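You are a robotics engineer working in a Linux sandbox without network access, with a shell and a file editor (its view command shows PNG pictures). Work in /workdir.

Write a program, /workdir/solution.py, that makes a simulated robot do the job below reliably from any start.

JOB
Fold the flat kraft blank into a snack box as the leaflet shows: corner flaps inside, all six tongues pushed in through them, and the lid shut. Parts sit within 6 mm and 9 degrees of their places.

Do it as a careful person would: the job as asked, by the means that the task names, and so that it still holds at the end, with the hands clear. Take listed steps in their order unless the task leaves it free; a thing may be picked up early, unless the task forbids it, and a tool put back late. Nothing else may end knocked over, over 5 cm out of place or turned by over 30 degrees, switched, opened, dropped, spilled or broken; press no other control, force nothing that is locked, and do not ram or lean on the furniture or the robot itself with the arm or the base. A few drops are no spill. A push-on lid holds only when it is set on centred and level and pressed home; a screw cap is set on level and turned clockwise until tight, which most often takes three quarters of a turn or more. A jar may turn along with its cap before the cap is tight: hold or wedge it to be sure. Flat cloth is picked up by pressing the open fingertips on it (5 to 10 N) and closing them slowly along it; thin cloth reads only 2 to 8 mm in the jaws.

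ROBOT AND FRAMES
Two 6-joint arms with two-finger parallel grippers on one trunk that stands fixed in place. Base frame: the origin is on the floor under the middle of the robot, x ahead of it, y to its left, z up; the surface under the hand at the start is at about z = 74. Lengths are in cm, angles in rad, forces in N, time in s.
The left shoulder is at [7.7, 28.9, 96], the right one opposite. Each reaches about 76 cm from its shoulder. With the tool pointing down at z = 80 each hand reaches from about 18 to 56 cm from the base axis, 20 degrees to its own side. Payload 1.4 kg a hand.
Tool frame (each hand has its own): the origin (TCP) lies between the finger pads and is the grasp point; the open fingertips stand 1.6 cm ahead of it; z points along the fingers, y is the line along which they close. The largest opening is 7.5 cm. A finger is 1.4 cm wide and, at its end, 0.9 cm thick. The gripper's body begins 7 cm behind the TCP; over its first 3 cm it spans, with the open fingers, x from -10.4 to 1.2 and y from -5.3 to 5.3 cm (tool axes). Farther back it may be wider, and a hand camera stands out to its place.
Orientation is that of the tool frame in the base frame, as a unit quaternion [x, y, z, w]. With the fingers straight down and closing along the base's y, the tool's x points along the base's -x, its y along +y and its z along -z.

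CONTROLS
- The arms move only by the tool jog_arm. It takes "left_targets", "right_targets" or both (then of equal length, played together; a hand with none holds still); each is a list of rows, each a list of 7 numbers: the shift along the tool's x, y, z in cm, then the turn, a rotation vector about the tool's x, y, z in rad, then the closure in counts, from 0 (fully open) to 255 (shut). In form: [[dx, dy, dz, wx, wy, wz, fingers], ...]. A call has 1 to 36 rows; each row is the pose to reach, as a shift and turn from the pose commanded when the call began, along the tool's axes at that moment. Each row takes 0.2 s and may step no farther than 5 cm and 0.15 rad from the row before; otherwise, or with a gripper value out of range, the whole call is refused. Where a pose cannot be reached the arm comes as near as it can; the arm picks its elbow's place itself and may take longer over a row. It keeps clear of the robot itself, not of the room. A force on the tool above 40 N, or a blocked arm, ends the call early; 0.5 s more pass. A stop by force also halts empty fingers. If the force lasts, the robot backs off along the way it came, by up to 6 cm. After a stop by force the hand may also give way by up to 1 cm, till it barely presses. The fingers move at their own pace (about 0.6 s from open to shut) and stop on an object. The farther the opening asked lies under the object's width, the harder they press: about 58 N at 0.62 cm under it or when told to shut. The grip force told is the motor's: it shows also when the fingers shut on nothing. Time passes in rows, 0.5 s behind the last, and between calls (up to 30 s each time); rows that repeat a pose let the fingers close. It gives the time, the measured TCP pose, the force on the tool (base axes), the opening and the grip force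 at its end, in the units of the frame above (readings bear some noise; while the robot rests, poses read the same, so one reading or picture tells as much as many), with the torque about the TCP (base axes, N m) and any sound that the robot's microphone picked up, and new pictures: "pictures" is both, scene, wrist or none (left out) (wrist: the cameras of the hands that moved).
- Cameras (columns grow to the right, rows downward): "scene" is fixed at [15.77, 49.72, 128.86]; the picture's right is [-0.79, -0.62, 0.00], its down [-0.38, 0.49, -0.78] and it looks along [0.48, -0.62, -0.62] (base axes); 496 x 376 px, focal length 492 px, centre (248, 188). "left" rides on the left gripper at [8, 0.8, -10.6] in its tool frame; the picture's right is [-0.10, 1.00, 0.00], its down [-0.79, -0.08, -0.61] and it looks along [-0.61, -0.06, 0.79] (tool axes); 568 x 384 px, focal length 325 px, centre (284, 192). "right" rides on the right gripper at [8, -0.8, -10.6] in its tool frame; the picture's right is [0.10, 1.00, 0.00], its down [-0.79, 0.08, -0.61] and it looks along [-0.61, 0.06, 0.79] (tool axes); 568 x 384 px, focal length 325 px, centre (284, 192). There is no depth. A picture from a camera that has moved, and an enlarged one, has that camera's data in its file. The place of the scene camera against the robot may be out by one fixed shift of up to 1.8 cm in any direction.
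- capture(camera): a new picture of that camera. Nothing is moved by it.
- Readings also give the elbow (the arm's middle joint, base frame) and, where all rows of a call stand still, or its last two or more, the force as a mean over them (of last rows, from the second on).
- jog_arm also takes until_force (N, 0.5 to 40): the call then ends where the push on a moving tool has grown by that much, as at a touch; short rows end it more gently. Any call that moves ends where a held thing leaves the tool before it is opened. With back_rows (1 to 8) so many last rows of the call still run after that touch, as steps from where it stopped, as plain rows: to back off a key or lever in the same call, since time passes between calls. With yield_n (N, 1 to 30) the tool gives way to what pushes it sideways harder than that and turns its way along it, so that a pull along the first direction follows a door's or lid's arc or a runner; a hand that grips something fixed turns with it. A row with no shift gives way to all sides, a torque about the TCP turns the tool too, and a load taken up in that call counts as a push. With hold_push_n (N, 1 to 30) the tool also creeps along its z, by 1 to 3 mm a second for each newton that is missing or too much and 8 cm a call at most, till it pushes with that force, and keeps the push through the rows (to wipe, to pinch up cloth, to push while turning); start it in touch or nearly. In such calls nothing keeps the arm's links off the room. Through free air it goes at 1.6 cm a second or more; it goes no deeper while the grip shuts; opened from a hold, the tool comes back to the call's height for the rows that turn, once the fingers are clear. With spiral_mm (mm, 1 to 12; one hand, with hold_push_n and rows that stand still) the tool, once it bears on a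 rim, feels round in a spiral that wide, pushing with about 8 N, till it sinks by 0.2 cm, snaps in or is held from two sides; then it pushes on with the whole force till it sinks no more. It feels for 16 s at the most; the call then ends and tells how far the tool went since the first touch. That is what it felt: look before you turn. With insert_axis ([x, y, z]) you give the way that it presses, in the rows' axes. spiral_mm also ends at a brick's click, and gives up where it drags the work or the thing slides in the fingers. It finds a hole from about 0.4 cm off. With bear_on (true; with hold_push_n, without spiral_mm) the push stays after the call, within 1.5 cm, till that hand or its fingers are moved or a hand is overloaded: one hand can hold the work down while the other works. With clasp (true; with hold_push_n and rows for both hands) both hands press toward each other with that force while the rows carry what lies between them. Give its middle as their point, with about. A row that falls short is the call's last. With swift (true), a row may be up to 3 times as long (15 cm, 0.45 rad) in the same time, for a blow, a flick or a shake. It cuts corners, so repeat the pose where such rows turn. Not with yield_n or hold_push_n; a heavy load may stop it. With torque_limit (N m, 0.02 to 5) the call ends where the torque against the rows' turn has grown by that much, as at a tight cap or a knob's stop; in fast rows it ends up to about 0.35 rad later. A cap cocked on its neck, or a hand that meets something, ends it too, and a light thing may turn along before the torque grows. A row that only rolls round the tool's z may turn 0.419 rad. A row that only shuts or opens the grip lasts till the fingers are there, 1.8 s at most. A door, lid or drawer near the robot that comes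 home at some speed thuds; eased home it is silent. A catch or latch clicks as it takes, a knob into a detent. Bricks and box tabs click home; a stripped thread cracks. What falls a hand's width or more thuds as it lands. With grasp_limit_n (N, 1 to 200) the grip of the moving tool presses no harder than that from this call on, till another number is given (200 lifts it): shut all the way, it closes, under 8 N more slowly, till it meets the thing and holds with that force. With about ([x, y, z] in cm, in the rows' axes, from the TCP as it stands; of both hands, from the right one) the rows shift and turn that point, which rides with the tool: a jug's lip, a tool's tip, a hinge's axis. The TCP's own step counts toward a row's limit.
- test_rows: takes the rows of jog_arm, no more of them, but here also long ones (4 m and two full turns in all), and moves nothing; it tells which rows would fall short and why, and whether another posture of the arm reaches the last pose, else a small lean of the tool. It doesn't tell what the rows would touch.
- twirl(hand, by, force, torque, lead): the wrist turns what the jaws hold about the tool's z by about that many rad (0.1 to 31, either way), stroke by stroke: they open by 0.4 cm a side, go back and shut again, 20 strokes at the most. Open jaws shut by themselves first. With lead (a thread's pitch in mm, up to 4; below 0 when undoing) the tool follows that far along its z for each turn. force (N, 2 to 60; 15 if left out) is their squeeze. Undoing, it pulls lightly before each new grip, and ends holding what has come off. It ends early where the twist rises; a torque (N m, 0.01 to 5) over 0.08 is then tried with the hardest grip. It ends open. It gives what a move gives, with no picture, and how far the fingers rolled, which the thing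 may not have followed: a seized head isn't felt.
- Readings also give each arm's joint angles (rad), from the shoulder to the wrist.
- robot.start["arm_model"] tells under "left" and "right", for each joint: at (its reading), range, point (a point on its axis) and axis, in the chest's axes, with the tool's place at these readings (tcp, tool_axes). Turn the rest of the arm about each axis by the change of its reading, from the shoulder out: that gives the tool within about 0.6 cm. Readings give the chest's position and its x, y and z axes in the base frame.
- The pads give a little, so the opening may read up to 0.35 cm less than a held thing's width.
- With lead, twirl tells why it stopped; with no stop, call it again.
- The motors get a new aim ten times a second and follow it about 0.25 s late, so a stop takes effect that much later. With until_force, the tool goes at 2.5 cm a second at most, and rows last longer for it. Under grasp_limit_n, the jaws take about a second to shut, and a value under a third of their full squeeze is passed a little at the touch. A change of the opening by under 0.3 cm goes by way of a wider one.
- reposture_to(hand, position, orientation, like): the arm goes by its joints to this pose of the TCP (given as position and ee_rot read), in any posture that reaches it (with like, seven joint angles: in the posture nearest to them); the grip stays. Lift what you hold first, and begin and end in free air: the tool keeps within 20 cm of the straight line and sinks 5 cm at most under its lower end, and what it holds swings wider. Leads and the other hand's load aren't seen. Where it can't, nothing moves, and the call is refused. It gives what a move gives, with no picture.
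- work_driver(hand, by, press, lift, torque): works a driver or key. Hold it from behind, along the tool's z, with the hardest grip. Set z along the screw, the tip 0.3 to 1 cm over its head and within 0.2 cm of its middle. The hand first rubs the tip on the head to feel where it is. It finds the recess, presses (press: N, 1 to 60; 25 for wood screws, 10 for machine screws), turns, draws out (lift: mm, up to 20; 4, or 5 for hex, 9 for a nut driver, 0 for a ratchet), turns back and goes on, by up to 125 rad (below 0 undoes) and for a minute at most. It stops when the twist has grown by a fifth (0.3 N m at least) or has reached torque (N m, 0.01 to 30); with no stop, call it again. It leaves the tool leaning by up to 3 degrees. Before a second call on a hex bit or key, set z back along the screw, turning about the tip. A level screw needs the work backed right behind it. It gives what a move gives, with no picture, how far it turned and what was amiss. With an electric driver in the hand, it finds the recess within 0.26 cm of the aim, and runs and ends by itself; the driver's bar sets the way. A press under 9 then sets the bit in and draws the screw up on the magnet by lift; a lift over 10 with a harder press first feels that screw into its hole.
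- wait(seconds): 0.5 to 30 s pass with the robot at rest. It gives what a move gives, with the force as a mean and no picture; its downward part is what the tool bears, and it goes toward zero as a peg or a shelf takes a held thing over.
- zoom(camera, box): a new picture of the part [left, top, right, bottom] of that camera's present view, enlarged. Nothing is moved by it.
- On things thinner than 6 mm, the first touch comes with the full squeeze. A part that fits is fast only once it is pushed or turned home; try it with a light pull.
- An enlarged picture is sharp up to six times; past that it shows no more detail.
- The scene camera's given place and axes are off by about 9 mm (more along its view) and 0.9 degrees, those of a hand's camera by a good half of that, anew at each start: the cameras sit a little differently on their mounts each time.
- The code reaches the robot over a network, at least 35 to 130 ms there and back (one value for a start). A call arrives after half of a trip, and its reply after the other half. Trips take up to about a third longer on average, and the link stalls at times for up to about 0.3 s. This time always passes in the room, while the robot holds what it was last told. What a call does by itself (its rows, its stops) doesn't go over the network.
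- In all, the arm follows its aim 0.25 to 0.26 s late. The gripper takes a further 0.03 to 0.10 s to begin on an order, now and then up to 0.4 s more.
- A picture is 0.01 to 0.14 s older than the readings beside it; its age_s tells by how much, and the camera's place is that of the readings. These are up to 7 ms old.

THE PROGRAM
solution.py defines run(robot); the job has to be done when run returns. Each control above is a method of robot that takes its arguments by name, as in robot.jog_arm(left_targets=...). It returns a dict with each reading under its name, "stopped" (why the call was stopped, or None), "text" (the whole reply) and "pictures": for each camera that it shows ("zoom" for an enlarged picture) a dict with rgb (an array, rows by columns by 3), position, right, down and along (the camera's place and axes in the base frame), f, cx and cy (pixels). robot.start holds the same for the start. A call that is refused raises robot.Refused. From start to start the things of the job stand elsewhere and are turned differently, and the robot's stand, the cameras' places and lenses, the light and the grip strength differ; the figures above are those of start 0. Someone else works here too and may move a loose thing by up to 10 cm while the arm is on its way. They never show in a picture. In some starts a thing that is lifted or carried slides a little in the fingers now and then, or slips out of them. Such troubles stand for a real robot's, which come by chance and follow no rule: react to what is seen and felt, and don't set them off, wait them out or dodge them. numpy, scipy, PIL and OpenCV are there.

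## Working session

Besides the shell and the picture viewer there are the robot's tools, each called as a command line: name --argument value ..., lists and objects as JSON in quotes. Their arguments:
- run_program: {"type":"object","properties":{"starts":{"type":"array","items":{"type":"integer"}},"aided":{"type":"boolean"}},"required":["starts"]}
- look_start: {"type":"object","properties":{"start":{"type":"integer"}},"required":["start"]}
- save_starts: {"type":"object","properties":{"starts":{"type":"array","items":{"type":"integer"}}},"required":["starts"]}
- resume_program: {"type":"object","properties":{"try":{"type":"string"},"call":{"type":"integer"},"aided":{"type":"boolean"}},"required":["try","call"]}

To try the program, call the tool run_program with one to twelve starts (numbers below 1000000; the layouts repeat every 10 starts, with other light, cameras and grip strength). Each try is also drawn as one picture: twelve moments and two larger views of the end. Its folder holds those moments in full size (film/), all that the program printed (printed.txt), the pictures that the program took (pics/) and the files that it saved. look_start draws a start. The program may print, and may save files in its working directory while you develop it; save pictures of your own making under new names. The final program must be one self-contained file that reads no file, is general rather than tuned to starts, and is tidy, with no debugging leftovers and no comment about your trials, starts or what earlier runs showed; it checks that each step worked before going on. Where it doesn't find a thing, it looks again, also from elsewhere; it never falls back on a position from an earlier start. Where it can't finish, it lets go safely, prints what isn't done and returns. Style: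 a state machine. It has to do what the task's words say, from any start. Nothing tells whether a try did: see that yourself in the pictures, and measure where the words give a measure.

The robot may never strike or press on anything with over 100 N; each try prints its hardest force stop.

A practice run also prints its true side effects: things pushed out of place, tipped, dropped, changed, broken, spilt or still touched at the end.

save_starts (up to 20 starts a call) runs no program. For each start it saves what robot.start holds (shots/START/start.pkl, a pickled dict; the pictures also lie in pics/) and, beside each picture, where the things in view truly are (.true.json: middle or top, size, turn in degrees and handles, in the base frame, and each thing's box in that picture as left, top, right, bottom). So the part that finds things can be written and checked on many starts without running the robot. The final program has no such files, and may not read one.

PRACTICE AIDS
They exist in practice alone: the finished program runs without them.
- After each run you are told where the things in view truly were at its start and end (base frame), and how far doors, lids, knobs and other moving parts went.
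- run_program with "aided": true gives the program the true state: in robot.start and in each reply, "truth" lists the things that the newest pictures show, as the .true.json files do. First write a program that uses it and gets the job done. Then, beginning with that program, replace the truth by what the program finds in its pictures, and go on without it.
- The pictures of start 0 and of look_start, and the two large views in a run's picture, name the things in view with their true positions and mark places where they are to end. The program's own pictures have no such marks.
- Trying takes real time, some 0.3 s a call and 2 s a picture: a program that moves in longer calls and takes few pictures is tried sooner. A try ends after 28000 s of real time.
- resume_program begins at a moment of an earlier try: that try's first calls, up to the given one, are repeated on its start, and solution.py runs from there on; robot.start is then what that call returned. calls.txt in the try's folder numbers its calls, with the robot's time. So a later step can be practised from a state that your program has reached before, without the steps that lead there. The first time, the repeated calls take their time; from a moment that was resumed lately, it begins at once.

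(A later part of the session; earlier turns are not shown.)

```bash
cd /workdir; cat src/a_geom.py src/b_arm.py src/c_card.py
```

```text
from devhook import DEV  # DEV
from copy import copy
from itertools import product

import cv2
import numpy as np
from scipy.ndimage import gaussian_filter1d, maximum_filter
from scipy.sparse.csgraph import dijkstra
from scipy.spatial.transform import Rotation

# ---------------------------------------------------------------- geometry

X, Y, Z = np.eye(3)
TABLE = 74.0


def vec(*parts):
    return np.array(parts, float)


def unit(v):
    v = np.asarray(v, float)
    return v / np.linalg.norm(v)


def skew(v):
    return np.array([[0, -v[2], v[1]], [v[2], 0, -v[0]], [-v[1], v[0], 0.0]])


def rot(v):
    """The rotation matrix of a rotation vector."""
    angle = np.linalg.norm(v)
    if angle < 1e-12:
        return np.eye(3)
    k = skew(np.asarray(v) / angle)
    return np.eye(3) + np.sin(angle) * k + (1 - np.cos(angle)) * k @ k


def rotvec(matrix):
    return Rotation.from_matrix(matrix).as_rotvec()


def turn(axis, degrees):
    return rot(unit(axis) * np.radians(degrees))


class Pose:
    """A rigid frame. `a @ b` chains frames, or carries points out of frame a."""

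    def __init__(self, p=(0, 0, 0), R=np.eye(3)):
        self.p, self.R = np.array(p, float), np.array(R, float)

    def __matmul__(self, other):
        if isinstance(other, Pose):
            return Pose(self.p + self.R @ other.p, self.R @ other.R)
        return np.asarray(other, float) @ self.R.T + self.p

    def inv(self):
        return Pose(-self.R.T @ self.p, self.R.T)

    def shifted(self, by):
        return Pose(self.p + by, self.R)

    def backed(self, distance):
        return self.shifted(-distance * self.R[:, 2])

    def toward(self, other, share):
        return Pose(self.p + share * (other.p - self.p), self.R @ rot(share * rotvec(self.R.T @ other.R)))

    def gap(self, other):
        return np.linalg.norm(other.p - self.p), np.linalg.norm(rotvec(self.R.T @ other.R))


def hinge(point, axis, degrees):
    R = turn(axis, degrees)
    return Pose(point - R @ point, R)


def aim(z, x=None, y=None):
    """Tool axes with the fingers along z, and x or y as near as can be to the one given."""
    z = unit(z)
    if x is None:
        x = np.cross(y, z)
    x = unit(x - z * np.dot(x, z))
    return np.c_[x, np.cross(z, x), z]
from a_geom import *  # DEV

# ---------------------------------------------------------------- arm model

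TIP = 1.6  # Hand poses in this program are those of the fingertips, this far ahead of the TCP.
JOINT_LOW = vec(-2.583, -1.536, 0.035, -1.536, 0.035, -2.059)
JOINT_HIGH = vec(3.019, 2.059, 3.054, 1.536, 3.107, 2.059)
JOINT_SQUARE = vec(0, 0, np.pi / 2, np.pi / 2, np.pi / 2, 0)
UPPER_ARM, FOREARM, FOREARM_RISE, WRIST_DROP = 26.4, 24.5, 6.0, 7.4
WRIST_IN_HAND = vec(-4.4, 0, -16.625 - TIP)
LINK_MASS = vec(0, 1.47, 0.98, 0.47, 0.4, 0.6)
DOWN = np.diag([-1.0, 1, -1])

# What is calibrated: joint zeros, shift and turn of the arm's foot, sag per N m, shift and turn of the camera.
ZEROS, FOOT, SAG, MOUNT = slice(0, 6), slice(6, 12), slice(12, 16), slice(16, 22)
CAL_MEAN = np.r_[np.zeros(12), np.radians([0.05, 0.05, 0.5, 0.3]), np.zeros(6)]
CAL_SPREAD = np.r_[np.radians([1.5, 1.5, 1.5, 3, 3, 3]), 1, 1, 0.7, np.radians([0.6, 0.8, 0.5]),
                   np.radians([0.1, 0.15, 0.3, 0.3]), 0.4, 0.4, 0.7, np.radians([0.7, 0.7, 0.7])]


class ArmModel:
    """Kinematics of one arm, both as its motors read and, after calibration, as it truly is."""

    def __init__(self, side):
        self.side = side
        y = 30.0 * side
        self.points = np.array([[6, y, 91.9], [8, y, 96], [8, y, 122.4],
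                                [32.5, y, 128.4], [36.45, y, 121], [32.5, y, 117.5]])
        self.axes = np.array([-side * Z, Y, Y, Y, side * X, side * Z])
        self.square = Pose((28.1, y, 104.375 - TIP), DOWN)
        self.cal = CAL_MEAN.copy()
        self.mount = Pose()

    def forward(self, q):
        """The hand's pose, and each joint's point and axis."""
        R, t, points, axes = np.eye(3), np.zeros(3), [], []
        for point, axis, angle in zip(self.points, self.axes, q - JOINT_SQUARE):
            points.append(R @ point + t)
            axes.append(R @ axis)
            step = rot(axis * angle)
            R, t = R @ step, t + R @ (point - step @ point)
        return Pose(t, R) @ self.square, np.array(points), np.array(axes)

    def inverse(self, p, R):
        """Joint angles for hand places p and axes R, one or many. They are NaN beyond the arm's length."""
        wrist = p + R @ WRIST_IN_HAND - vec(6, 30 * self.side, 96)
        swing = np.arctan2(wrist[..., 1], wrist[..., 0])
        c, s = np.cos(swing)[..., None], np.sin(swing)[..., None]
        ahead, aside, above = c * R[..., 0, :] + s * R[..., 1, :], c * R[..., 1, :] - s * R[..., 0, :], R[..., 2, :]
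        pitch, yaw = np.arctan2(-ahead[..., 2], -above[..., 2]), np.arcsin(np.clip(aside[..., 2], -1, 1))
        lead = np.cos(pitch)[..., None] * ahead - np.sin(pitch)[..., None] * above
        out = np.hypot(wrist[..., 0], wrist[..., 1]) - 2 + WRIST_DROP * np.sin(pitch)
        up = wrist[..., 2] + WRIST_DROP * np.cos(pitch)
        fore, span = np.hypot(FOREARM, FOREARM_RISE), np.hypot(out, up)
        with np.errstate(invalid="ignore"):
            elbow = np.arccos((UPPER_ARM ** 2 + fore ** 2 - span ** 2) / (2 * UPPER_ARM * fore))
            shoulder = np.arctan2(out, up) - np.arcsin(fore * np.sin(elbow) / span)
        bend = np.pi / 2 - elbow + np.arctan2(FOREARM_RISE, FOREARM)
        roll = np.arctan2(-lead[..., 1], -lead[..., 0])
        return JOINT_SQUARE + np.stack([-self.side * swing, shoulder, bend, pitch - shoulder - bend,
                                        self.side * yaw, self.side * roll], -1)

    def load(self, q):
        """Gravity's torque on joints 2 to 5."""
        pose, points, axes = self.forward(q)
        centres = np.array([points[0], (points[1] + points[2]) / 2, (points[2] + points[3]) / 2,
                            points[4], points[5], pose @ (-4, 0, -10.6)])
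        return np.array([-0.0981 * np.cross(LINK_MASS[j:] @ (centres[j:] - points[j]), Z) @ axes[j]
                         for j in range(1, 5)])

    def slack(self, q):
        return self.cal[ZEROS] + np.r_[0, self.cal[SAG] * (self.load(q) - vec(10.5, 4.8, 0, 0)), 0]

    def foot(self):
        R = rot(self.cal[FOOT][3:])
        return Pose(self.points[0] - R @ self.points[0] + self.cal[FOOT][:3], R)

    def true_pose(self, q):
        return self.foot() @ self.forward(q + self.slack(q))[0]

    def joints_for(self, pose, margin=0.03):
        """The motor angles that truly bring the hand to a pose, or None."""
        pose = self.foot().inv() @ pose
        q = self.inverse(pose.p, pose.R)
        if np.isnan(q).any():
            return None
        q = q - self.slack(q - self.cal[ZEROS])
        return q if np.all(q > JOINT_LOW + margin) and np.all(q < JOINT_HIGH - margin) else None

    def camera_in_hand(self):
        return Pose(self.mount.p + self.cal[MOUNT][:3], rot(self.cal[MOUNT][3:]) @ self.mount.R)

    def camera(self, q):
        return self.true_pose(q) @ self.camera_in_hand()

    def camera_slopes(self, q):
        """How the camera shifts and turns, in base axes, with each calibrated number."""
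        hand, points, axes = self.forward(q + self.slack(q))
        eye = hand @ self.camera_in_hand().p
        joints = np.r_[np.cross(axes, eye - points).T, axes.T]
        none = np.zeros((3, 3))
        foot = np.block([[np.eye(3), -skew(eye - self.points[0])], [none, np.eye(3)]])
        sag = joints[:, 1:5] * (self.load(q) - vec(10.5, 4.8, 0, 0))
        return np.c_[joints, foot, sag, np.block([[hand.R, none], [none, hand.R]])]
from b_arm import *  # DEV

# ---------------------------------------------------------------- the card

# The blank's plan, in cm: the origin is the middle of the floor, x runs to the right wall, y to the lid.
# Each part has its parent, a point of its crease, the way it lies from there and its rectangle.
PARTS = {
    "back": (None, (0, 0), (0, 0), (-6.77, 6.77, 5.7, 12.1)),
    "floor": ("back", (0, 5.7), (0, -1), (-6.9, 6.9, -5.7, 5.7)),
    "front": ("floor", (0, -5.7), (0, -1), (-6.77, 6.77, -12.0, -5.7)),
    "lid": ("back", (0, 12.1), (0, 1), (-7.53, 7.53, 12.1, 23.9)),
    "lip": ("lid", (0, 23.9), (0, 1), (-7.38, 7.38, 23.9, 26.8)),
}
SIDES = {"L": -1, "R": 1}
HOLES, TONGUES = {}, {}


def d_shape(middle, way, width, length):
    """The outline of a hole or tongue, from the middle of its straight side."""
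    middle, way, radius = vec(*middle), vec(*way), width / 2
    across = vec(way[1], -way[0]) * radius
    arc = [middle + way * (length - radius + radius * np.sin(a)) + across * np.cos(a)
           for a in np.linspace(0, np.pi, 9)]
    return np.array([middle + across] + arc + [middle - across])


def add_side(n, s):
    for name, parent, near, far, low, high in (
            ("wall", "floor", 6.9, 13.2, -5.7, 5.7), ("frontflap", "front", 6.77, 12.27, -11.9, -5.85),
            ("backflap", "back", 6.77, 10.17, 5.85, 11.9), ("skirt", "lid", 7.53, 10.43, 12.4, 23.88),
            ("lidflap", "lip", 7.38, 11.0, 24.02, 26.77)):
        PARTS[name + n] = (parent, (s * near, (low + high) / 2), (s, 0), (*sorted((s * near, s * far)), low, high))
    for name, parent, x, y, width, length in (
            ("fronttongue", "wall", 12.37, -3.9, 1.84, 1.71), ("backtongue", "wall", 12.37, 3.9, 1.84, 1.71),
            ("lidtongue", "skirt", 9.86, 21.72, 1.46, 1.35)):
        PARTS[name + n] = (parent + n, (s * x, y), (-s, 0), None)
        TONGUES[name + n] = d_shape((s * x, y), (-s, 0), width, length)
    HOLES["frontflap" + n] = d_shape((s * 8.57, -11.39), (0, 1), 2.1, 2.04)
    HOLES["backflap" + n] = d_shape((s * 8.57, 11.39), (0, -1), 2.1, 2.04)
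    HOLES["lidflap" + n] = d_shape((s * 9.54, 26.37), (0, -1), 1.7, 1.65)


for side_name, side_sign in SIDES.items():
    add_side(side_name, side_sign)
NAMES = list(PARTS)
PANELS = [name for name in NAMES if PARTS[name][3]]
AS_CUT = dict.fromkeys(NAMES, 0.0) | dict.fromkeys(("front", "wallL", "wallR", "skirtL", "skirtR", "lip"), 12.0)


def creases_to(name):
    return [name] + creases_to(PARTS[name][0]) if PARTS[name][0] else []


MOVED_BY = np.array([[crease in creases_to(name) for crease in NAMES] for name in NAMES], float)


class Card:
    """The card's state: the pose of its back wall's plane and the angle of every crease, in degrees."""

    def __init__(self, pose, angles):
        self.pose, self.angles = pose, dict(angles)
        self.frames, self.creases = {"back": pose}, {"back": (pose.p, np.zeros(3))}
        for name in NAMES[1:]:
            parent, point, way, _ = PARTS[name]
            point, axis, frame = vec(*point, 0), vec(way[1], -way[0], 0), self.frames[parent]
            self.frames[name] = frame @ hinge(point, axis, angles[name])
            self.creases[name] = (frame @ point, frame.R @ axis)

    def folded(self, **angles):
        return Card(self.pose, self.angles | angles)

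    def moved(self, pose):
        return Card(pose, self.angles)

    def at(self, name, point, off=0.0):
        """Where a point of a part is, or a point so far off its inner face."""
        return self.frames[name] @ (*point, off)

    def corners(self, name):
        x0, x1, y0, y1 = PARTS[name][3]
        return self.frames[name] @ [(x0, y0, 0), (x1, y0, 0), (x1, y1, 0), (x0, y1, 0)]

    def hides(self, eye, points, margin=0.12):
        """Which points lie behind a panel, seen from the eye."""
        hidden = np.zeros(len(points), bool)
        for name in PANELS:
            x0, x1, y0, y1 = PARTS[name][3]
            back = self.frames[name].inv()
            start, ends = back @ eye, back @ points
            crossing = (start[2] * ends[:, 2] < 0) & (np.abs(ends[:, 2]) > 0.06)
            share = start[2] / np.where(crossing, start[2] - ends[:, 2], 1)
            x, y = (start[:2] + (ends[:, :2] - start[:2]) * share[:, None]).T
            hidden |= crossing & (x > x0 - margin) & (x < x1 + margin) & (y > y0 - margin) & (y < y1 + margin)
        return hidden

    def edge_points(self):
        """Points along all edges and creases, and the direction of the line at each."""
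        R = np.array([self.frames[name].R for name in NAMES])[EDGE_PART]
        p = np.array([self.frames[name].p for name in NAMES])[EDGE_PART]
        return np.einsum("nij,nj->ni", R, EDGE_POINT) + p, np.einsum("nij,nj->ni", R, EDGE_WAY)

    def free_edges(self):
        """Which edge points show as a step in brightness rather than as a dark groove."""
        bent = np.array([name in TONGUES and self.angles[name] > 12 for name in NAMES])
        return (EDGE_KIND == RIM) | bent[EDGE_OWNER]


RIM, CREASE, SLIT = range(3)


def trace_edges():
    rows = []

    def line(name, a, b, kind, trim=0.0, owner=None):
        a, b = vec(*a, 0), vec(*b, 0)
        length = np.linalg.norm(b - a) - 2 * trim
        count = max(1, round(length / 0.35))
        rows.extend((NAMES.index(name), NAMES.index(owner or name), kind,
                     *(a + unit(b - a) * (trim + (k + 0.5) * length / count)), *unit(b - a)) for k in range(count))

    def on_crease(name, middle, axis):
        _, point, way, _ = PARTS[name]
        return way[axis] != 0 and abs(middle[axis] - point[axis]) < 0.01

    for name in PANELS:
        x0, x1, y0, y1 = PARTS[name][3]
        ring = [(x0, y0), (x1, y0), (x1, y1), (x0, y1), (x0, y0)]
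        for a, b in zip(ring, ring[1:]):
            middle, axis = (vec(*a) + b) / 2, int(a[1] == b[1])
            if on_crease(name, middle, axis):
                line(name, a, b, CREASE, 0.12)
            elif not any(PARTS[child][0] == name and on_crease(child, middle, axis) for child in PANELS):
                line(name, a, b, RIM, 0.12)
    for name, outline in HOLES.items():
        for a, b in zip(outline, np.roll(outline, 1, 0)):
            line(name, a, b, RIM)
    for name, outline in TONGUES.items():
        for a, b in zip(outline, outline[1:]):
            line(name, a, b, SLIT)
            line(PARTS[name][0], b, a, SLIT, owner=name)
    rows = np.array(rows)
    return *rows[:, :3].astype(int).T, rows[:, 3:6], rows[:, 6:]


EDGE_PART, EDGE_OWNER, EDGE_KIND, EDGE_POINT, EDGE_WAY = trace_edges()
```

```bash
cd /workdir; cat src/d_vision.py src/e_motion.py
```

```text
from c_card import *  # DEV

# ---------------------------------------------------------------- seeing

STILL = (0, 0, 0, 0, 0, 0)
DARK = 80  # The robot is darker than this, and grey where shaded card is brown.


def stated_pose(picture):
    u, _, v = np.linalg.svd(np.c_[picture["right"], picture["down"], picture["along"]])
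    return Pose(picture["position"], u @ v)


class View:
    """A picture and the pose of its camera."""

    def __init__(self, picture, pose):
        self.rgb, self.pose, self.prior = picture["rgb"], pose, pose
        self.f, self.centre = picture["f"], vec(picture["cx"], picture["cy"]) - 0.5
        self.size = vec(*self.rgb.shape[1::-1])
        self.tone = np.log(self.rgb.astype("f4") + 12)
        smooth = cv2.blur(self.rgb, (3, 3)).astype("f4")
        robot = (smooth.max(2) < DARK) & (smooth[..., 0] < 1.35 * smooth[..., 2] + 3)
        self.dark = cv2.dilate(cv2.erode(robot.astype("u1"), np.ones((3, 3))), np.ones((9, 9))) > 0
        self.fields = {}

    def project(self, points):
        """Pixels, and the points in the camera's axes."""
        seen = (points - self.pose.p) @ self.pose.R
        return self.centre + self.f * seen[..., :2] / np.maximum(seen[..., 2:], 1), seen

    def inside(self, pixels, seen, border=3):
        return np.all((pixels > border) & (pixels < self.size - 1 - border), -1) & (seen[..., 2] > 2)

    def lines(self, card):
        """Of the card's edge points that face this camera: number, place, pixel, direction, place in the camera."""
        points, ways = card.edge_points()
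        index = np.flatnonzero(~card.hides(self.pose.p, points))
        pixels, seen = self.project(points[index])
        along = self.project(points[index] + 0.05 * ways[index])[0] - pixels
        return index, points[index], pixels, along / (np.linalg.norm(along, axis=1)[:, None] + 1e-9), seen

    def read(self, image, pixels):
        return cv2.remap(image, pixels[..., 0].astype("f4"), pixels[..., 1].astype("f4"),
                         cv2.INTER_LINEAR, borderMode=cv2.BORDER_REPLICATE)

    def edge_field(self, blur):
        """The direction of the edges at each pixel, as the cosine and sine of twice its angle."""
        if blur not in self.fields:
            smooth = cv2.GaussianBlur(self.tone, (0, 0), 1.2)
            gx, gy = cv2.Sobel(smooth, cv2.CV_32F, 1, 0) / 8, cv2.Sobel(smooth, cv2.CV_32F, 0, 1) / 8
            xx, yy, xy = (gx * gx).sum(2), (gy * gy).sum(2), (gx * gy).sum(2)
            field = np.stack([yy - xx, -2 * xy], -1) / (xx + yy + 2e-4)[..., None]
            field[self.dark] = 0
            self.fields[blur] = cv2.GaussianBlur(field, (0, 0), blur) - cv2.GaussianBlur(field, (0, 0), 5 * blur)
        return self.fields[blur]

    def agreement(self, points, ways, blur, toll):
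        """How well lines through the points lie on edges of the picture. Each point in open view costs a toll."""
        pixels, seen = self.project(points)
        du, dv = np.moveaxis(self.project(points + 0.05 * ways)[0] - pixels, -1, 0)
        u, v = np.moveaxis(np.clip(pixels + 0.5, 0, self.size - 1).astype(int), -1, 0)
        field = self.edge_field(blur)[v, u]
        value = (field[..., 0] * (du * du - dv * dv) + field[..., 1] * 2 * du * dv) / (du * du + dv * dv + 1e-9)
        return ((value - toll) * (self.inside(pixels, seen) & ~self.dark[v, u])).sum(-1)

    def align(self, card, reach=60):
        """Turn and shift the camera so that the card's lines lie roughly on those of the picture."""
        half = reach // 2
        field = cv2.resize(self.edge_field(1.5), None, fx=0.5, fy=0.5, interpolation=cv2.INTER_AREA)
        shape, field = field.shape, np.pad(field, ((half, half), (half, half), (0, 0)))
        _, _, pixels, along, seen = self.lines(card)
        angle, best = np.arctan2(along[:, 1], along[:, 0]), (-np.inf,)
        for roll in np.radians(np.arange(-7.5, 7.6, 1.5)):
            for scale in (0.94, 0.97, 1, 1.03, 1.06):
                moved = (pixels - self.centre) @ rot(Z * roll)[:2, :2].T * scale + self.centre
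                ok = self.inside(moved, seen)
                cells, twice = (moved[ok] / 2).astype(int), 2 * (angle[ok] + roll)
                stencil = np.zeros(shape, "f4")
                np.add.at(stencil, (cells[:, 1], cells[:, 0]), np.c_[np.cos(twice), np.sin(twice)])
                _, score, _, (u, v) = cv2.minMaxLoc(cv2.matchTemplate(field, stencil, cv2.TM_CCORR))
                best = max(best, (score, roll, scale, 2 * (u - half), 2 * (v - half)))
        _, roll, scale, du, dv = best
        self.pose = self.pose @ Pose(R=rot(vec(dv / self.f, -du / self.f, -roll)))
        self.pose = self.prior = self.pose.backed(np.median(seen[:, 2]) * (1 / scale - 1))

    def match(self, card, reach):
        """Look across each line of the card for the picture's edge, within reach pixels."""
        lines = self.lines(card)
        index, points, pixels, along, seen = (item[self.inside(lines[2], lines[4])] for item in lines)
        if not len(index):
            return None
        across, steps = np.c_[-along[:, 1], along[:, 0]], np.arange(-reach - 4, reach + 4.01, 0.5)
        rays = pixels[:, None] + steps[:, None] * across[:, None]
        profile = sum(self.read(self.tone, rays + k * along[:, None]) for k in (-1.5, 0, 1.5)) / 3
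        dark = self.read(self.dark.astype("f4"), rays) > 0.5
        step = 2 * np.linalg.norm(gaussian_filter1d(profile, 1.6, axis=1, order=1), axis=2)
        groove = 12 * gaussian_filter1d(profile.mean(2), 2.4, axis=1, order=2)
        strength = np.where(card.free_edges()[index, None], step, groove)
        before, at, after, steps = strength[:, :-2], strength[:, 1:-1], strength[:, 2:], steps[1:-1]
        peak = (at > before) & (at >= after) & (at > 0.008) & ~dark[:, 1:-1] & (np.abs(steps) <= reach)
        trust = np.where(peak, at / (np.abs(at) + 0.03), 0)
        pick = np.arange(len(index)), (trust * np.exp(-0.85 * (steps / reach) ** 2)).argmax(1)
        bend = np.minimum(before[pick] - 2 * at[pick] + after[pick], -1e-9)
        offset = steps[pick[1]] + 0.5 * np.clip(0.5 * (before[pick] - after[pick]) / bend, -0.5, 0.5)
        slope = np.c_[across, -(across * seen[:, :2]).sum(1) / seen[:, 2]] * self.f / seen[:, 2:]
        return dict(index=index, points=points, slope=slope @ self.pose.R.T, offset=offset, trust=trust[pick],
                    open=~dark[:, dark.shape[1] // 2], scale=self.f / seen[:, 2])


class Fit:
    """Fits the card's pose and creases, and the cameras' poses, to the edges in some views.

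    Each is held to its first value within a spread: cm and degrees for poses, degrees for creases."""

    def __init__(self, card, views, pose_spread, crease_spread, view_spread, reaches=(10, 7, 5, 3, 3, 2)):
        self.prior, self.card, self.views = card, card, [copy(view) for view in views]
        in_radians = vec(1, 1, 1, *np.radians([1, 1, 1]))
        spread = np.r_[vec(*pose_spread) * in_radians, np.radians([crease_spread.get(n, 0) for n in NAMES]),
                       np.tile(vec(*view_spread) * in_radians, len(views))]
        self.weight = 1 / np.maximum(spread, 1e-5) ** 2
        for reach in reaches:
            self.step(reach)
        self.matches = [view.match(self.card, 2) for view in self.views]

    def drift(self):
        def apart(now, then):
            return np.r_[now.p - then.p, rotvec(now.R @ then.R.T)]
        return np.concatenate([apart(self.card.pose, self.prior.pose),
                               np.radians([self.card.angles[n] - self.prior.angles[n] for n in NAMES])]
                              + [apart(view.pose, view.prior) for view in self.views])

    def step(self, reach):
        card, first = self.card, 6 + len(NAMES)
        pivots, axes = (np.array([card.creases[name][k] for name in NAMES]) for k in (0, 1))
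        blocks = [np.zeros((0, len(self.weight) + 3))]
        for k, view in enumerate(self.views):
            found = view.match(card, reach)
            if found is None:
                continue
            slope, points = found["slope"], found["points"]
            rows = np.zeros((len(slope), len(self.weight)))
            rows[:, :6] = np.c_[slope, np.cross(points - card.pose.p, slope)]
            rows[:, 6:first] = ((np.cross(points, slope) @ axes.T - slope @ np.cross(axes, pivots).T)
                                * MOVED_BY[EDGE_PART[found["index"]]])
            rows[:, first + 6 * k:first + 6 * k + 6] = -np.c_[slope, np.cross(points - view.pose.p, slope)]
            noise = np.hypot(max(0.35 * reach, 0.6), 0.025 * found["scale"])
            blocks.append(np.c_[rows, found["offset"], found["trust"], noise])
        table = np.vstack(blocks)
        rows, (offset, trust, noise) = table[:, :-3], table[:, -3:].T
        drift, change = self.drift(), np.zeros(len(self.weight))
        for _ in range(5):
            weight = 0.25 * trust / (noise ** 2 + 2 * (offset - rows @ change) ** 2)
            self.information = rows.T @ (rows * weight[:, None]) + np.diag(self.weight)
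            change = np.linalg.solve(self.information, rows.T @ (weight * offset) - self.weight * drift)
        self.card = Card(Pose(card.pose.p + change[:3], rot(change[3:6]) @ card.pose.R),
                         {n: card.angles[n] + np.degrees(d) for n, d in zip(NAMES, change[6:first])})
        for view, d in zip(self.views, change[first:].reshape(-1, 6)):
            view.pose = Pose(view.pose.p + d[:3], rot(d[3:]) @ view.pose.R)

    def support(self, names=NAMES):
        """How many of the edge points of these parts lie on an edge, and how many are in open view."""
        hits = shown = 0
        for found in filter(None, self.matches):
            mine = np.isin(EDGE_PART[found["index"]], [NAMES.index(name) for name in names]) & found["open"]
            hits += np.sum(mine & (found["trust"] > 0) & (np.abs(found["offset"]) < 0.8 + 0.03 * found["scale"]))
            shown += np.sum(mine)
        return int(hits), int(shown)

    def merit(self):
        hits, shown = self.support()
        return hits - 0.6 * shown

    def share(self, names=NAMES):
        hits, shown = self.support(names)
        return hits / shown if shown else 0.0


def scan_crease(card, name, views):
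    """The card with one crease at the angle that the pictures bear out best."""
    mine = MOVED_BY[EDGE_PART, NAMES.index(name)] > 0

    def score(folded):
        points, ways = (item[mine] for item in folded.edge_points())
        shown = [~folded.hides(view.pose.p, points) for view in views]
        return sum(view.agreement(points[k], ways[k], 1.5, 0.15) for view, k in zip(views, shown))

    return max((card.folded(**{name: angle}) for angle in range(0, 135, 2)), key=score)


def search_table(card, views, reach, swing, count=4):
    """The likeliest places of the card within a reach in cm and a swing in degrees of where it was."""
    points, ways = card.edge_points()
    middle, steps = points.mean(0), np.arange(-reach, reach + 0.1, 0.7)
    shifts = np.stack(np.meshgrid(steps, steps, [0]), -1).reshape(-1, 3)
    shown = [np.flatnonzero(~card.hides(view.pose.p, points))[::4] for view in views]
    turns = [hinge(middle, Z, angle) for angle in np.arange(-swing, swing + 1, 3)]
    scores = np.array([sum(view.agreement(way @ points[k] + shifts[:, None], ways[k] @ way.R.T, 4, 0.03)
                           for view, k in zip(views, shown)) for way in turns])
    peaks = np.argwhere(scores == maximum_filter(scores.reshape(len(turns), len(steps), -1), 5).reshape(scores.shape))
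    peaks = peaks[np.argsort(-scores[tuple(peaks.T)])[:count]]
    return [card.moved(turns[i].shifted(shifts[j]) @ card.pose) for i, j in peaks]


def mend(fit, refine, doubtful, others=()):
    """Try other angles for the doubtful creases, and for those of the others that the pictures do not bear out."""
    for name in NAMES[1:]:
        hits, shown = fit.support([name])
        if name in doubtful or (name in others and shown >= 10 and hits < 0.6 * shown):
            other = scan_crease(fit.card, name, fit.views)
            if abs(other.angles[name] - fit.card.angles[name]) > 2:
                fit = max(fit, refine(other), key=Fit.merit)
    return fit


def recognise(card, views, doubtful=(), slack=(0.03, 0.1)):
    """Fit the card to some views, starting from how it is expected to be. The cameras have slack in cm and degrees."""
    def refine(guess):
        return Fit(guess, views, (0.5, 0.5, 0.03, 0.3, 0.3, 3), dict.fromkeys(PANELS[1:], 4), np.repeat(slack, 3))

    best = refine(card)
    if best.share() > 0.6:
        best = mend(best, refine, doubtful, PANELS)
    if best.share() < 0.85:
        guesses = [best] + [refine(guess) for guess in search_table(card, views, 12, 36)]
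        best = mend(max(guesses, key=Fit.merit), refine, doubtful, PANELS)
    return best


def gauge_tongue(card, tongue, view):
    """A tongue's angle in an enlarged view of it, or 0 where nothing stands out of its opening."""
    view.align(card)
    view = Fit(card, [view], STILL, {}, (0.3, 0.3, 0.3, 1, 1, 1), (20, 14, 10, 7, 5)).views[0]
    outline = np.pad(TONGUES[tongue], ((0, 0), (0, 1)))
    rim = view.project(card.frames[PARTS[tongue][0]] @ outline)[0]
    view.dark = view.dark | (cv2.polylines(np.zeros(view.dark.shape, "u1"), [rim.astype("i4")], True, 1, 16) > 0)
    view.fields = {}
    ways = np.repeat(np.diff(outline, axis=0), 5, 0)
    points = np.repeat(outline[:-1], 5, 0) + ways * np.resize(np.arange(0.1, 1, 0.2), len(ways))[:, None]
    angles, scores = np.arange(10, 135), []
    for angle in angles:
        folded = card.folded(**{tongue: angle})
        frame = folded.frames[tongue]
        shown = ~folded.hides(view.pose.p, frame @ points, 0)
        scores.append(view.agreement((frame @ points)[shown], ways[shown] @ frame.R.T, 3, 0.05))
    DEV.note("gauge", tongue, angles[np.argmax(scores)], max(scores))  # DEV
    return angles[np.argmax(scores)] if max(scores) > 4 else 0
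from d_vision import *  # DEV

# ---------------------------------------------------------------- moving

SHUT, OPEN, WIDEST = 0.0, 7.5, 7.5
FRICTION = vec(2, 5.5, 3.5, 4.5, 3.5, 3.3) / 1000  # How far each joint trails its command, in rad.
STIFFNESS = vec(80, 80, 80, 10, 10, 10) * 100  # Of each joint, in N cm a rad.


class Trouble(Exception):
    """A step did not go as planned."""


class Hand:
    """One arm: its model, what it was last told and what it last read."""

    def __init__(self, name, reply):
        self.name, self.model = name, ArmModel(1 if name == "left" else -1)
        self.read(reply)
        self.resync()
        self.gap = OPEN

    def read(self, reply):
        self.reading = Pose(reply[self.name + "_position"],
                            Rotation.from_quat(reply[self.name + "_ee_rot"]).as_matrix())
        q = np.delete(vec(*reply[self.name + "_joint angles"]), 2)
        pose, points, axes = self.model.forward(q)
        tcp = pose.backed(TIP).p
        slopes = np.cross(axes, tcp - points).T
        self.q = q + slopes.T @ np.linalg.solve(slopes @ slopes.T + 100 * np.eye(3), self.reading.p - tcp)
        self.opening, self.force = reply[self.name + "_opening"], vec(*reply[self.name + "_force"])

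    def resync(self):
        self.sent, self.goal, self.trim = self.reading, self.q, np.zeros(6)
        self.push = self.pushing = np.zeros(3)

    @property
    def pose(self):
        return self.model.true_pose(self.q)

    @property
    def target(self):
        return self.model.true_pose(self.goal)

    def joints_for(self, pose):
        q = self.model.joints_for(pose)
        if q is None:
            raise Trouble(f"the {self.name} hand cannot reach {pose.p.round(1)}")
        return q

    def row(self, q, gap):
        """Take the next aim, led by what friction holds back. Gives the TCP's pose and the closure."""
        moving = np.clip(np.abs(q - self.goal) / FRICTION, 0, 1)
        self.trim = self.trim + moving * (np.sign(q - self.goal) * FRICTION - self.trim)
        self.goal, self.gap = q, gap
        self.pushing = self.pushing + np.clip(self.push - self.pushing, -1.5, 1.5)
        lead = self.trim + self.levers(q) @ self.pushing / STIFFNESS
        return self.model.forward(q + lead)[0].backed(TIP), 255 * (1 - gap / WIDEST)

    def levers(self, q):
        pose, points, axes = self.model.forward(q)
        return np.cross(axes, pose.p - points)

    def felt(self):
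        """The force with which the fingertips push, from how far the joints trail their command."""
        behind = self.model.inverse(self.sent.backed(-TIP).p, self.sent.R) - self.trim - self.q
        return np.linalg.lstsq(self.levers(self.q), STIFFNESS * behind, rcond=None)[0]

    def line(self, poses, step=1.0, gap=None):
        """Joint angles and openings along straight lines through the poses."""
        track, last = [], self.target
        for pose in poses:
            shift, angle = last.gap(pose)
            count = max(1, int(np.ceil(max(shift / step, angle / min(0.11, 0.1 * step)))))
            track += [self.joints_for(last.toward(pose, (k + 1) / count)) for k in range(count)]
            last = pose
        return [(q, self.gap if gap is None else gap) for q in track]

    def swing(self, joints, gap=None):
        """Joint angles and openings along straight lines in joint space."""
        whole, start = [], self.goal
        for end in joints:
            count = 1
            while True:
                track = [start + (end - start) * k / count for k in range(count + 1)]
                poses = [self.model.forward(q)[0] for q in track]
                worst = max(max(shift / 3.2, angle / 0.125) for shift, angle in map(Pose.gap, poses, poses[1:]))
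                if worst <= 1:
                    break
                count = max(count + 1, int(count * worst))
            whole, start = whole + track[1:] + [end], end
        return [(q, self.gap if gap is None else gap) for q in whole]


class Rig:
    """The robot with its two hands and three cameras."""

    def __init__(self, robot):
        self.robot = robot
        self.left, self.right = self.hands = Hand("left", robot.start), Hand("right", robot.start)
        self.sounds = []
        for hand in self.hands:
            picture = robot.start["pictures"][hand.name]
            hand.model.mount = hand.reading.backed(-TIP).inv() @ stated_pose(picture)
            hand.lens = vec(picture["f"], picture["cx"], picture["cy"])

    def other(self, hand):
        return self.right if hand is self.left else self.left

    def call(self, control, **arguments):
        reply = getattr(self.robot, control)(**arguments)
        if "left_position" in reply:
            for hand in self.hands:
                hand.read(reply)
        return reply

    def play(self, tracks, rest=0, **options):
        """Run the hands along their tracks together. A shorter track waits at its end."""
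        count = max(map(len, tracks.values())) + rest
        for first in range(0, count, 36):
            targets = {}
            for hand, track in tracks.items():
                back, rows = hand.sent.inv(), []
                for k in range(first, min(first + 36, count)):
                    hand.sent, closure = hand.row(*track[min(k, len(track) - 1)])
                    shift = back @ hand.sent
                    rows.append([*map(float, shift.p), *map(float, rotvec(shift.R)), int(round(closure))])
                targets[hand.name + "_targets"] = rows
            reply = self.call("jog_arm", **targets, **options)
            if reply["stopped"] or "out of reach" in reply["text"]:
                for hand in tracks:
                    hand.resync()
                raise Trouble(f"a move ended early: {reply['stopped'] or reply['text']}")
        return reply

    def move(self, hand, *poses, step=1.0, gap=None, rest=0):
        return self.play({hand: hand.line(poses, step, gap)}, rest)

    def swing(self, hand, pose, gap=None, rest=0):
        return self.play({hand: hand.swing([hand.joints_for(pose)], gap)}, rest)

    def grip(self, hand, gap, **options):
        return self.play({hand: [(hand.goal, gap)]}, 1, **options)

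    def press(self, hand, force):
        """Let a hand that touches something push on it with this force from now on."""
        hand.push = np.array(force, float)
        self.play({hand: [(hand.goal, hand.gap)]}, int(np.abs(hand.push - hand.pushing).max() / 1.5))

    def settle(self, hand, within=0.08, tries=3):
        """Lead the command until the hand has come to its goal."""
        for _ in range(tries):
            if np.linalg.norm(hand.target.p - hand.pose.p) < within:
                break
            hand.trim = np.clip(hand.trim + 0.9 * (hand.goal - hand.q), -0.03, 0.03)
            self.play({hand: [(hand.goal, hand.gap)]})

    def picture(self, camera, box=None):
        if box is None:
            return self.call("capture", camera=camera)["pictures"][camera]
        return self.call("zoom", camera=camera, box=[int(edge) for edge in box])["pictures"]["zoom"]

    def view(self, hand, box=None):
        return View(self.picture(hand.name, box), hand.model.camera(hand.q))

    def close_up(self, hand, point, radius):
        """An enlarged view of what lies within a radius of a point."""
        seen = hand.model.camera(hand.q).inv() @ point
        half = radius * hand.lens[0] / seen[2] * vec(1.48, 1)
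        middle = np.clip(hand.lens[0] * seen[:2] / seen[2] + hand.lens[1:], half, 2 * hand.lens[1:] - half)
        return self.view(hand, np.r_[middle - half, middle + half])
```

```bash
cd /workdir; cat src/f_calib.py src/g_plan.py
```

```text
from e_motion import *  # DEV

# ---------------------------------------------------------------- calibration

FINGER_MARK = vec(0.55, 0.1, -0.1)  # The middle of a fingertip's outline, from the inner edge of its end.


def find_fingertip(view, guess):
    """The pixel in the middle of the last 3 mm of the dark finger whose tip is near the guess."""
    grey = cv2.GaussianBlur(view.rgb.max(2).astype("f4"), (0, 0), 1.0)
    threshold = (np.percentile(grey, 3) + np.percentile(grey, 70)) / 2
    count, labels, stats, _ = cv2.connectedComponentsWithStats((grey < min(threshold, 110)).astype("u1"))
    low = [k for k in range(1, count) if stats[k, 1] + stats[k, 3] == len(grey) and stats[k, 1] > 0]
    if not low:
        return None
    v, u = np.nonzero(labels == max(low, key=lambda k: stats[k, 4]))
    end = v < v.min() + 0.2 * view.f / guess[2]
    return vec(u[end].mean(), v[end].mean())


class Calibration:
    """Gathers what the hand cameras saw of the still blank and of their own fingers, and fits the arm models."""

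    def __init__(self, hands, card):
        self.hands, self.card = hands, card
        self.sights, self.marks = [], []

    def add_sight(self, hand, view, first):
        if first:
            view.align(self.card)
        fit = Fit(self.card, [view], STILL, {}, (1, 1, 1, 3, 3, 3), (14, 10, 7, 5, 3, 3, 2, 2))
        hits, shown = fit.support()
        if hits < max(200, 0.65 * shown):
            return False
        self.sights.append((self.hands.index(hand), hand.q, self.card.pose.inv() @ fit.views[0].pose))
        self.solve()
        return True

    def solve(self):
        size = len(CAL_MEAN)
        for _ in range(3):
            rows = [np.c_[np.diag(1 / np.tile(CAL_SPREAD, 2)), np.zeros((2 * size, 3))],
                    np.c_[np.zeros((3, 2 * size)), np.eye(3) / 100]]
            misses = [(CAL_MEAN - hand.model.cal) / CAL_SPREAD for hand in self.hands] + [np.zeros(3)]
            for k, q, seen in self.sights:
                model, seen = self.hands[k].model, self.card.pose @ seen
                camera, slopes = model.camera(q), np.zeros((6, 2 * size + 3))
                slopes[:, k * size:(k + 1) * size] = model.camera_slopes(q)
                slopes[:, -3:] = -np.c_[np.eye(6)[:, :2], np.r_[np.cross(Z, seen.p - self.card.pose.p), Z]]
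                weigh = np.block([[np.eye(3) / 0.07, -skew(18 * seen.R[:, 2]) / 0.07],
                                  [np.zeros((3, 3)), np.eye(3) / 0.0025]])
                rows.append(weigh @ slopes)
                misses.append(weigh @ np.r_[seen.p - camera.p, rotvec(seen.R @ camera.R.T)])
            for k, point, ray in self.marks:
                camera = self.hands[k].model.camera_in_hand()
                arm = point - camera.p
                seen = arm @ camera.R
                weigh = np.c_[np.eye(2), -seen[:2] / seen[2]] @ camera.R.T / 0.015
                slopes = np.zeros((2, 2 * size + 3))
                slopes[:, k * size + MOUNT.start:k * size + MOUNT.stop] = weigh @ np.c_[-np.eye(3), skew(arm)]
                rows.append(slopes)
                misses.append((ray * seen[2] - seen[:2]) / 0.015)
            change = np.linalg.lstsq(np.vstack(rows), np.concatenate(misses), rcond=None)[0]
            for k, hand in enumerate(self.hands):
                hand.model.cal += change[k * size:(k + 1) * size]
            pose = self.card.pose
            self.card = self.card.moved(Pose(pose.p + (*change[-3:-1], 0), rot(Z * change[-1]) @ pose.R))
        self.misses = misses[3:]
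from f_calib import *  # DEV

# ---------------------------------------------------------------- keeping clear

TIP_HALF, TIP_THICK, TIP_LENGTH = 0.7, 0.9, 1.3
# The steps of a finger behind its tip: least x, most x, thickness, and from where to where along z.
FINGER_STEPS = ((-3.3, 0.7, 1.05, -3.0, -TIP_LENGTH), (-4.8, 0.7, 1.7, -4.7, -3.0),
                (-7.8, 0.8, 2.4, -6.4, -4.7), (-10.4, 1.0, 2.8, -8.1, -6.4))
# The body, the motor, the camera's bar and the camera: least x, most x, half width, and from where to where along z.
BODY_BLOCKS = ((-10.4, 1.2, 5.3, -11.6, -8.1), (-7.5, -1.3, 3.1, -18.0, -11.6),
               (-1.3, 7.0, 1.5, -14.5, -11.5), (6.2, 10.8, 2.9, -15.8, -11.4))
GRID_LOW, GRID_STEP, GRID_SIZE = vec(-15, 0, -22), 0.2, (150, 55, 130)
ARM_RADII = vec(3.4, 4, 4, 4.6, 4.3, 4.3, 4.3, 5.5, 4.5, 4.5, 4.5)
BENCH = vec(14.2, 90.5)  # The front and the top of what the arms stand on.


def wanted_room(z):
    """The clearance that a part of the hand should have, by its place along the fingers."""
    return 0.3 + 0.09 * np.abs(z)


class HandShape:
    """The hand at one opening, but for its fingertips: a table of distances, and points on its surface."""

    known = {}

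    @classmethod
    def of(cls, gap):
        gap = round(2 * gap) / 2
        if gap not in cls.known:
            cls.known[gap] = cls(gap)
        return cls.known[gap]

    def __init__(self, gap):
        boxes = [((x0, gap / 2, z0), (x1, gap / 2 + t, z1)) for x0, x1, t, z0, z1 in FINGER_STEPS]
        boxes += [((x0, -half, z0), (x1, half, z1)) for x0, x1, half, z0, z1 in BODY_BLOCKS]
        axes = np.ix_(*(GRID_LOW[k] + GRID_STEP * (np.arange(GRID_SIZE[k], dtype="f4") + 0.5) for k in range(3)))
        distance, skin, corners = np.inf, [], []
        for low, high in boxes:
            x, y, z = (np.maximum(low[k] - axes[k], axes[k] - high[k]) for k in range(3))
            outside = np.sqrt(np.maximum(x, 0) ** 2 + np.maximum(y, 0) ** 2 + np.maximum(z, 0) ** 2)
            distance = np.minimum(distance, outside + np.minimum(np.maximum(np.maximum(x, y), z), 0))
            grid = np.stack(np.meshgrid(*(np.linspace(a, b, int((b - a) / 1.6) + 2) for a, b in zip(low, high))), -1)
            ends = ((grid == low) | (grid == high)).sum(-1)
            skin.append(grid[ends > 0])
            corners.append(grid[ends == 3])
        self.lack = (wanted_room(axes[2]) - distance).astype("f4").ravel()
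        skin.append([(0, gap / 2 + 0.3, 0)])
        self.skin, self.corners = (np.unique(np.vstack([np.vstack(v), np.vstack(v) * (1, -1, 1)]), axis=0)
                                   for v in (skin, corners))

    def shortfall(self, p, R, points):
        """For each hand pose, by how much the nearest of the points is too near."""
        local = (points[None] - p[:, None]).astype("f4") @ R.astype("f4")
        local[..., 1] = np.abs(local[..., 1])
        cells = np.clip((local - GRID_LOW.astype("f4")) / GRID_STEP, 0, np.array(GRID_SIZE, "f4") - 1).astype("i4")
        return self.lack[(cells[..., 0] * GRID_SIZE[1] + cells[..., 1]) * GRID_SIZE[2] + cells[..., 2]].max(1, initial=-9)


def arm_spheres(model, q, p, R):
    """The middles of spheres that cover the arm from its wrist to its shoulder."""
    angles = q - JOINT_SQUARE
    swing, pitches = -model.side * angles[:, :1], np.cumsum(angles[:, 1:4], 1).T[..., None]
    out = np.cos(swing) * X + np.sin(swing) * Y
    ahead, up = np.cos(pitches) * out - np.sin(pitches) * Z, np.sin(pitches) * out + np.cos(pitches) * Z
    wrist, shoulder = p + R @ WRIST_IN_HAND, vec(6, 30 * model.side, 96) + 2 * out
    return np.stack([wrist, wrist + 8 * ahead[2] - 0.5 * up[2], wrist + 5 * ahead[2] + 4 * up[2]]
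                    + [wrist + WRIST_DROP * up[2] - 6 * k * ahead[1] for k in range(4)]
                    + [shoulder + UPPER_ARM * k / 4 * up[0] for k in (4, 3, 2, 1)], 1)


def spread_card():
    """Points over all panels, each with the distance from the fingertips within which it counts."""
    rows = []
    for name in PANELS:
        x0, x1, y0, y1 = PARTS[name][3]
        nx, ny = 4 * int((x1 - x0) / 1.4 + 1), 4 * int((y1 - y0) / 1.4 + 1)
        for i in range(nx + 1):
            for j in range(ny + 1):
                level = (i % 2 + j % 2 == 0) + (i % 4 + j % 4 == 0) + (i in (0, nx) or j in (0, ny))
                rows.append((NAMES.index(name), x0 + (x1 - x0) * i / nx, y0 + (y1 - y0) * j / ny, 0,
                             (4.5, 9, 99, 99)[level]))
    rows = np.array(rows)
    return rows[:, 0].astype(int), rows[:, 1:4], rows[:, 4]


SKIN_PART, SKIN_POINT, SKIN_RANGE = spread_card()


def card_skin(card, near, without=()):
    R = np.array([card.frames[name].R for name in NAMES])[SKIN_PART]
    points = np.einsum("nij,nj->ni", R, SKIN_POINT) + np.array([card.frames[name].p for name in NAMES])[SKIN_PART]
    wanted = ~np.isin(SKIN_PART, [NAMES.index(name) for name in without])
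    return points[wanted & (np.linalg.norm(points - near, axis=1) < SKIN_RANGE)]


class Room:
    """What one hand has to keep clear of, besides the card: the table, standing things and the other arm."""

    def __init__(self, hand, things, other=None, places=()):
        """The other arm is taken to be at all of its places, each given by joint angles and opening."""
        self.model, self.things, self.spheres = hand.model, things, np.full((len(ARM_RADII), 3), 999.0)
        for q, gap in places:
            pose = other.model.true_pose(q)
            self.things = np.vstack([self.things, pose @ HandShape.of(gap).skin])
            self.spheres = np.vstack([self.spheres, arm_spheres(other.model, q[None], pose.p[None], pose.R[None])[0]])

    def joints(self, p, R):
        back = self.model.foot().inv()
        return self.model.inverse(back @ p, back.R @ R) - self.model.cal[ZEROS]

    def shortfall(self, q, p, R, gap, points):
        """For each pose, by how much the hand or arm comes too near to anything, in cm."""
        shape, middle = HandShape.of(gap), p.mean(0)
        points = np.vstack([points, self.things])
        points = points[np.linalg.norm(points - middle, axis=1) < 32 + np.ptp(p, axis=0).max()]
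        heights = p[:, 2:] + R[:, 2] @ shape.corners.T - TABLE
        arm = arm_spheres(self.model, q, p, R)
        body = np.concatenate([arm, (p[:, None] + (R @ [(-4.4, -7.5, -1.5, 8.5), (0,) * 4,
                                                        (-14, -9, -9, -13.5)]).transpose(0, 2, 1))], 1)
        radii = np.r_[ARM_RADII, 3.5, 5.5, 5.5, 3]
        between = np.linalg.norm(body[:, :, None] - self.spheres, axis=3) - radii[:, None]
        between -= np.resize(ARM_RADII, len(self.spheres))
        near = np.linalg.norm(arm[:, :5, None] - points[::5], axis=3).min(2, initial=99) - ARM_RADII[:5]
        bench = np.linalg.norm(np.maximum(body[..., ::2] - BENCH, 0), axis=2) - radii - 3 * (np.arange(len(radii)) == 0)
        return np.max([shape.shortfall(p, R, points), (wanted_room(shape.corners[:, 2]) - heights).max(1),
                       3 * (2 - bench.min(1)), 10 * (-1.2 - q[:, 3]),
                       1.2 - between.min((1, 2)), 1.2 - near.min(1), (2 + TABLE + ARM_RADII - arm[..., 2]).max(1)], 0)


class Touch:
    """A station of a stroke: the card as it then is, and where the hand is to be.

    The hand's point `lead` lies at the point. With a normal, the fingertips stand on the plane through the point.
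    `finger` picks one finger of an open hand. The tool's axes are those of the stroke, turned by `ride`.
    The parts in `without` are meant to be touched."""

    def __init__(self, card, point, normal=None, gap=SHUT, finger=0, lead=(0, 0, 0), ride=np.eye(3), without=()):
        self.card, self.point, self.normal, self.ride = card, point, normal, ride
        self.gap, self.finger, self.without = gap, finger, without
        self.lead = vec(*lead) + finger * (gap + TIP_THICK) / 2 * Y

    def place(self, axes):
        R = self.ride @ axes
        p = self.point - R @ self.lead
        if self.normal is not None:
            half = vec(TIP_HALF, TIP_THICK / 2 if self.finger else TIP_THICK + self.gap / 2, 0)
            p = p + (np.abs(self.normal @ R) @ half)[..., None] * self.normal
        return p, R

    def pose(self, axes=np.eye(3)):
        return Pose(*self.place(axes))


def stroke_cost(room, touches, R=np.eye(3)[None], liking=lambda R: 0):
    """The cost of a stroke with each of the tool axes R, and its worst shortfall of clearance."""
    cost, worst = np.zeros(len(R)) + liking(R), np.full(len(R), -np.inf)
    places = [touch.place(R) for touch in touches]
    joints = [room.joints(*place) for place in places]
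    spare = np.min([np.minimum(q - JOINT_LOW, JOINT_HIGH - q).min(1) for q in joints], 0)
    stretch = np.min([q[:, 2] for q in joints], 0)
    cost += np.where(spare > 0.07, 3 * np.maximum(0.25 - spare, 0) + np.maximum(0.7 - stretch, 0), np.inf)
    for k in np.argsort([min(k % 3, 1) for k in range(len(touches))], kind="stable"):
        live = np.flatnonzero(cost + 3 * np.maximum(worst, 0) < np.min(cost) + 8)
        worst[np.setdiff1d(np.arange(len(R)), live)] = np.inf
        if len(live):
            touch = touches[k]
            lack = room.shortfall(joints[k][live], places[k][0][live], places[k][1][live], touch.gap,
                                  card_skin(touch.card, places[k][0][live].mean(0), touch.without))
            worst[live] = np.maximum(worst[live], lack)
    return cost + 3 * np.maximum(worst, 0) + 0.3 * np.maximum(worst, -1), worst


def find_way(room, start, end, gap, card):
    """Joint angles from which to which the arm swings to get from start to end without touching anything."""
    model, random = room.model, np.random.default_rng(0)

    def lack(joints):
        poses = [model.true_pose(q) for q in joints]
        p, R = np.array([pose.p for pose in poses]), np.array([pose.R for pose in poses])
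        points = card_skin(card, p[p[:, 2].argmin()])
        tips = p[:, None] + R[:, None, :, 1] * vec(-0.5, 0.5)[:, None] * gap
        near = np.linalg.norm(tips[:, :, None] - points, axis=3).min((1, 2))
        return np.max([room.shortfall(np.array(joints), p, R, gap, points), 1.8 - near, TABLE + 1.5 - p[:, 2]], 0)

    def free(a, b):
        count = int(np.abs(nodes[a] - nodes[b]) @ LEVERS / 1.5) + 2
        joints = nodes[a] + np.linspace(0, 1, count)[:, None] * (nodes[b] - nodes[a])
        allowed = np.max([ends[k] - np.abs(joints - nodes[k]) @ LEVERS / 12 for k in (0, 1)], 0)
        return np.all(lack(joints) < np.maximum(allowed, 0) + 0.15)

    def offer(q):
        if q is not None and lack([q])[0] < np.maximum(ends - np.abs(q - nodes[:2]) @ LEVERS / 12, 0).max():
            nodes.append(q)

    nodes, ends = [start, end], lack([start, end]) + 0.2
    for attempt in range(7):
        for _ in range(30):
            share = random.choice([0, 1, random.uniform()], p=(0.35, 0.35, 0.3))
            near = model.true_pose(start + share * (end - start))
            reach = random.uniform(2, 9 + 4 * attempt)
            pose = near.backed(reach * random.uniform()).shifted(reach * (random.uniform() * Z + random.normal(0, 0.2, 3)))
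            q = model.joints_for(Pose(pose.p, rot(random.normal(0, 0.02 * reach, 3)) @ pose.R), 0.08)
            offer(q)
            if q is not None and attempt > 1:
                offer(q - np.eye(6)[0] * random.uniform(0.1, 0.6))
        lengths = np.abs(np.array(nodes)[:, None] - nodes) @ LEVERS + 3
        if attempt == 0:
            verdicts = {}
        for pair, verdict in verdicts.items():
            lengths[pair] *= verdict
        for _ in range(150):
            before = dijkstra(lengths, indices=0, return_predecessors=True)[1]
            if before[1] < 0:
                break
            way = [1]
            while way[0]:
                way.insert(0, before[way[0]])
            for a, b in zip(way, way[1:]):
                if (a, b) not in verdicts:
                    verdicts[a, b] = verdicts[b, a] = free(a, b)
                if not verdicts[a, b]:
                    lengths[a, b] = lengths[b, a] = 0
                    break
            else:
                return [nodes[k] for k in way[1:]]
    return None


LEVERS = vec(40, 35, 30, 22, 18, 9)  # About how far the hand moves with each joint, in cm a rad.
```

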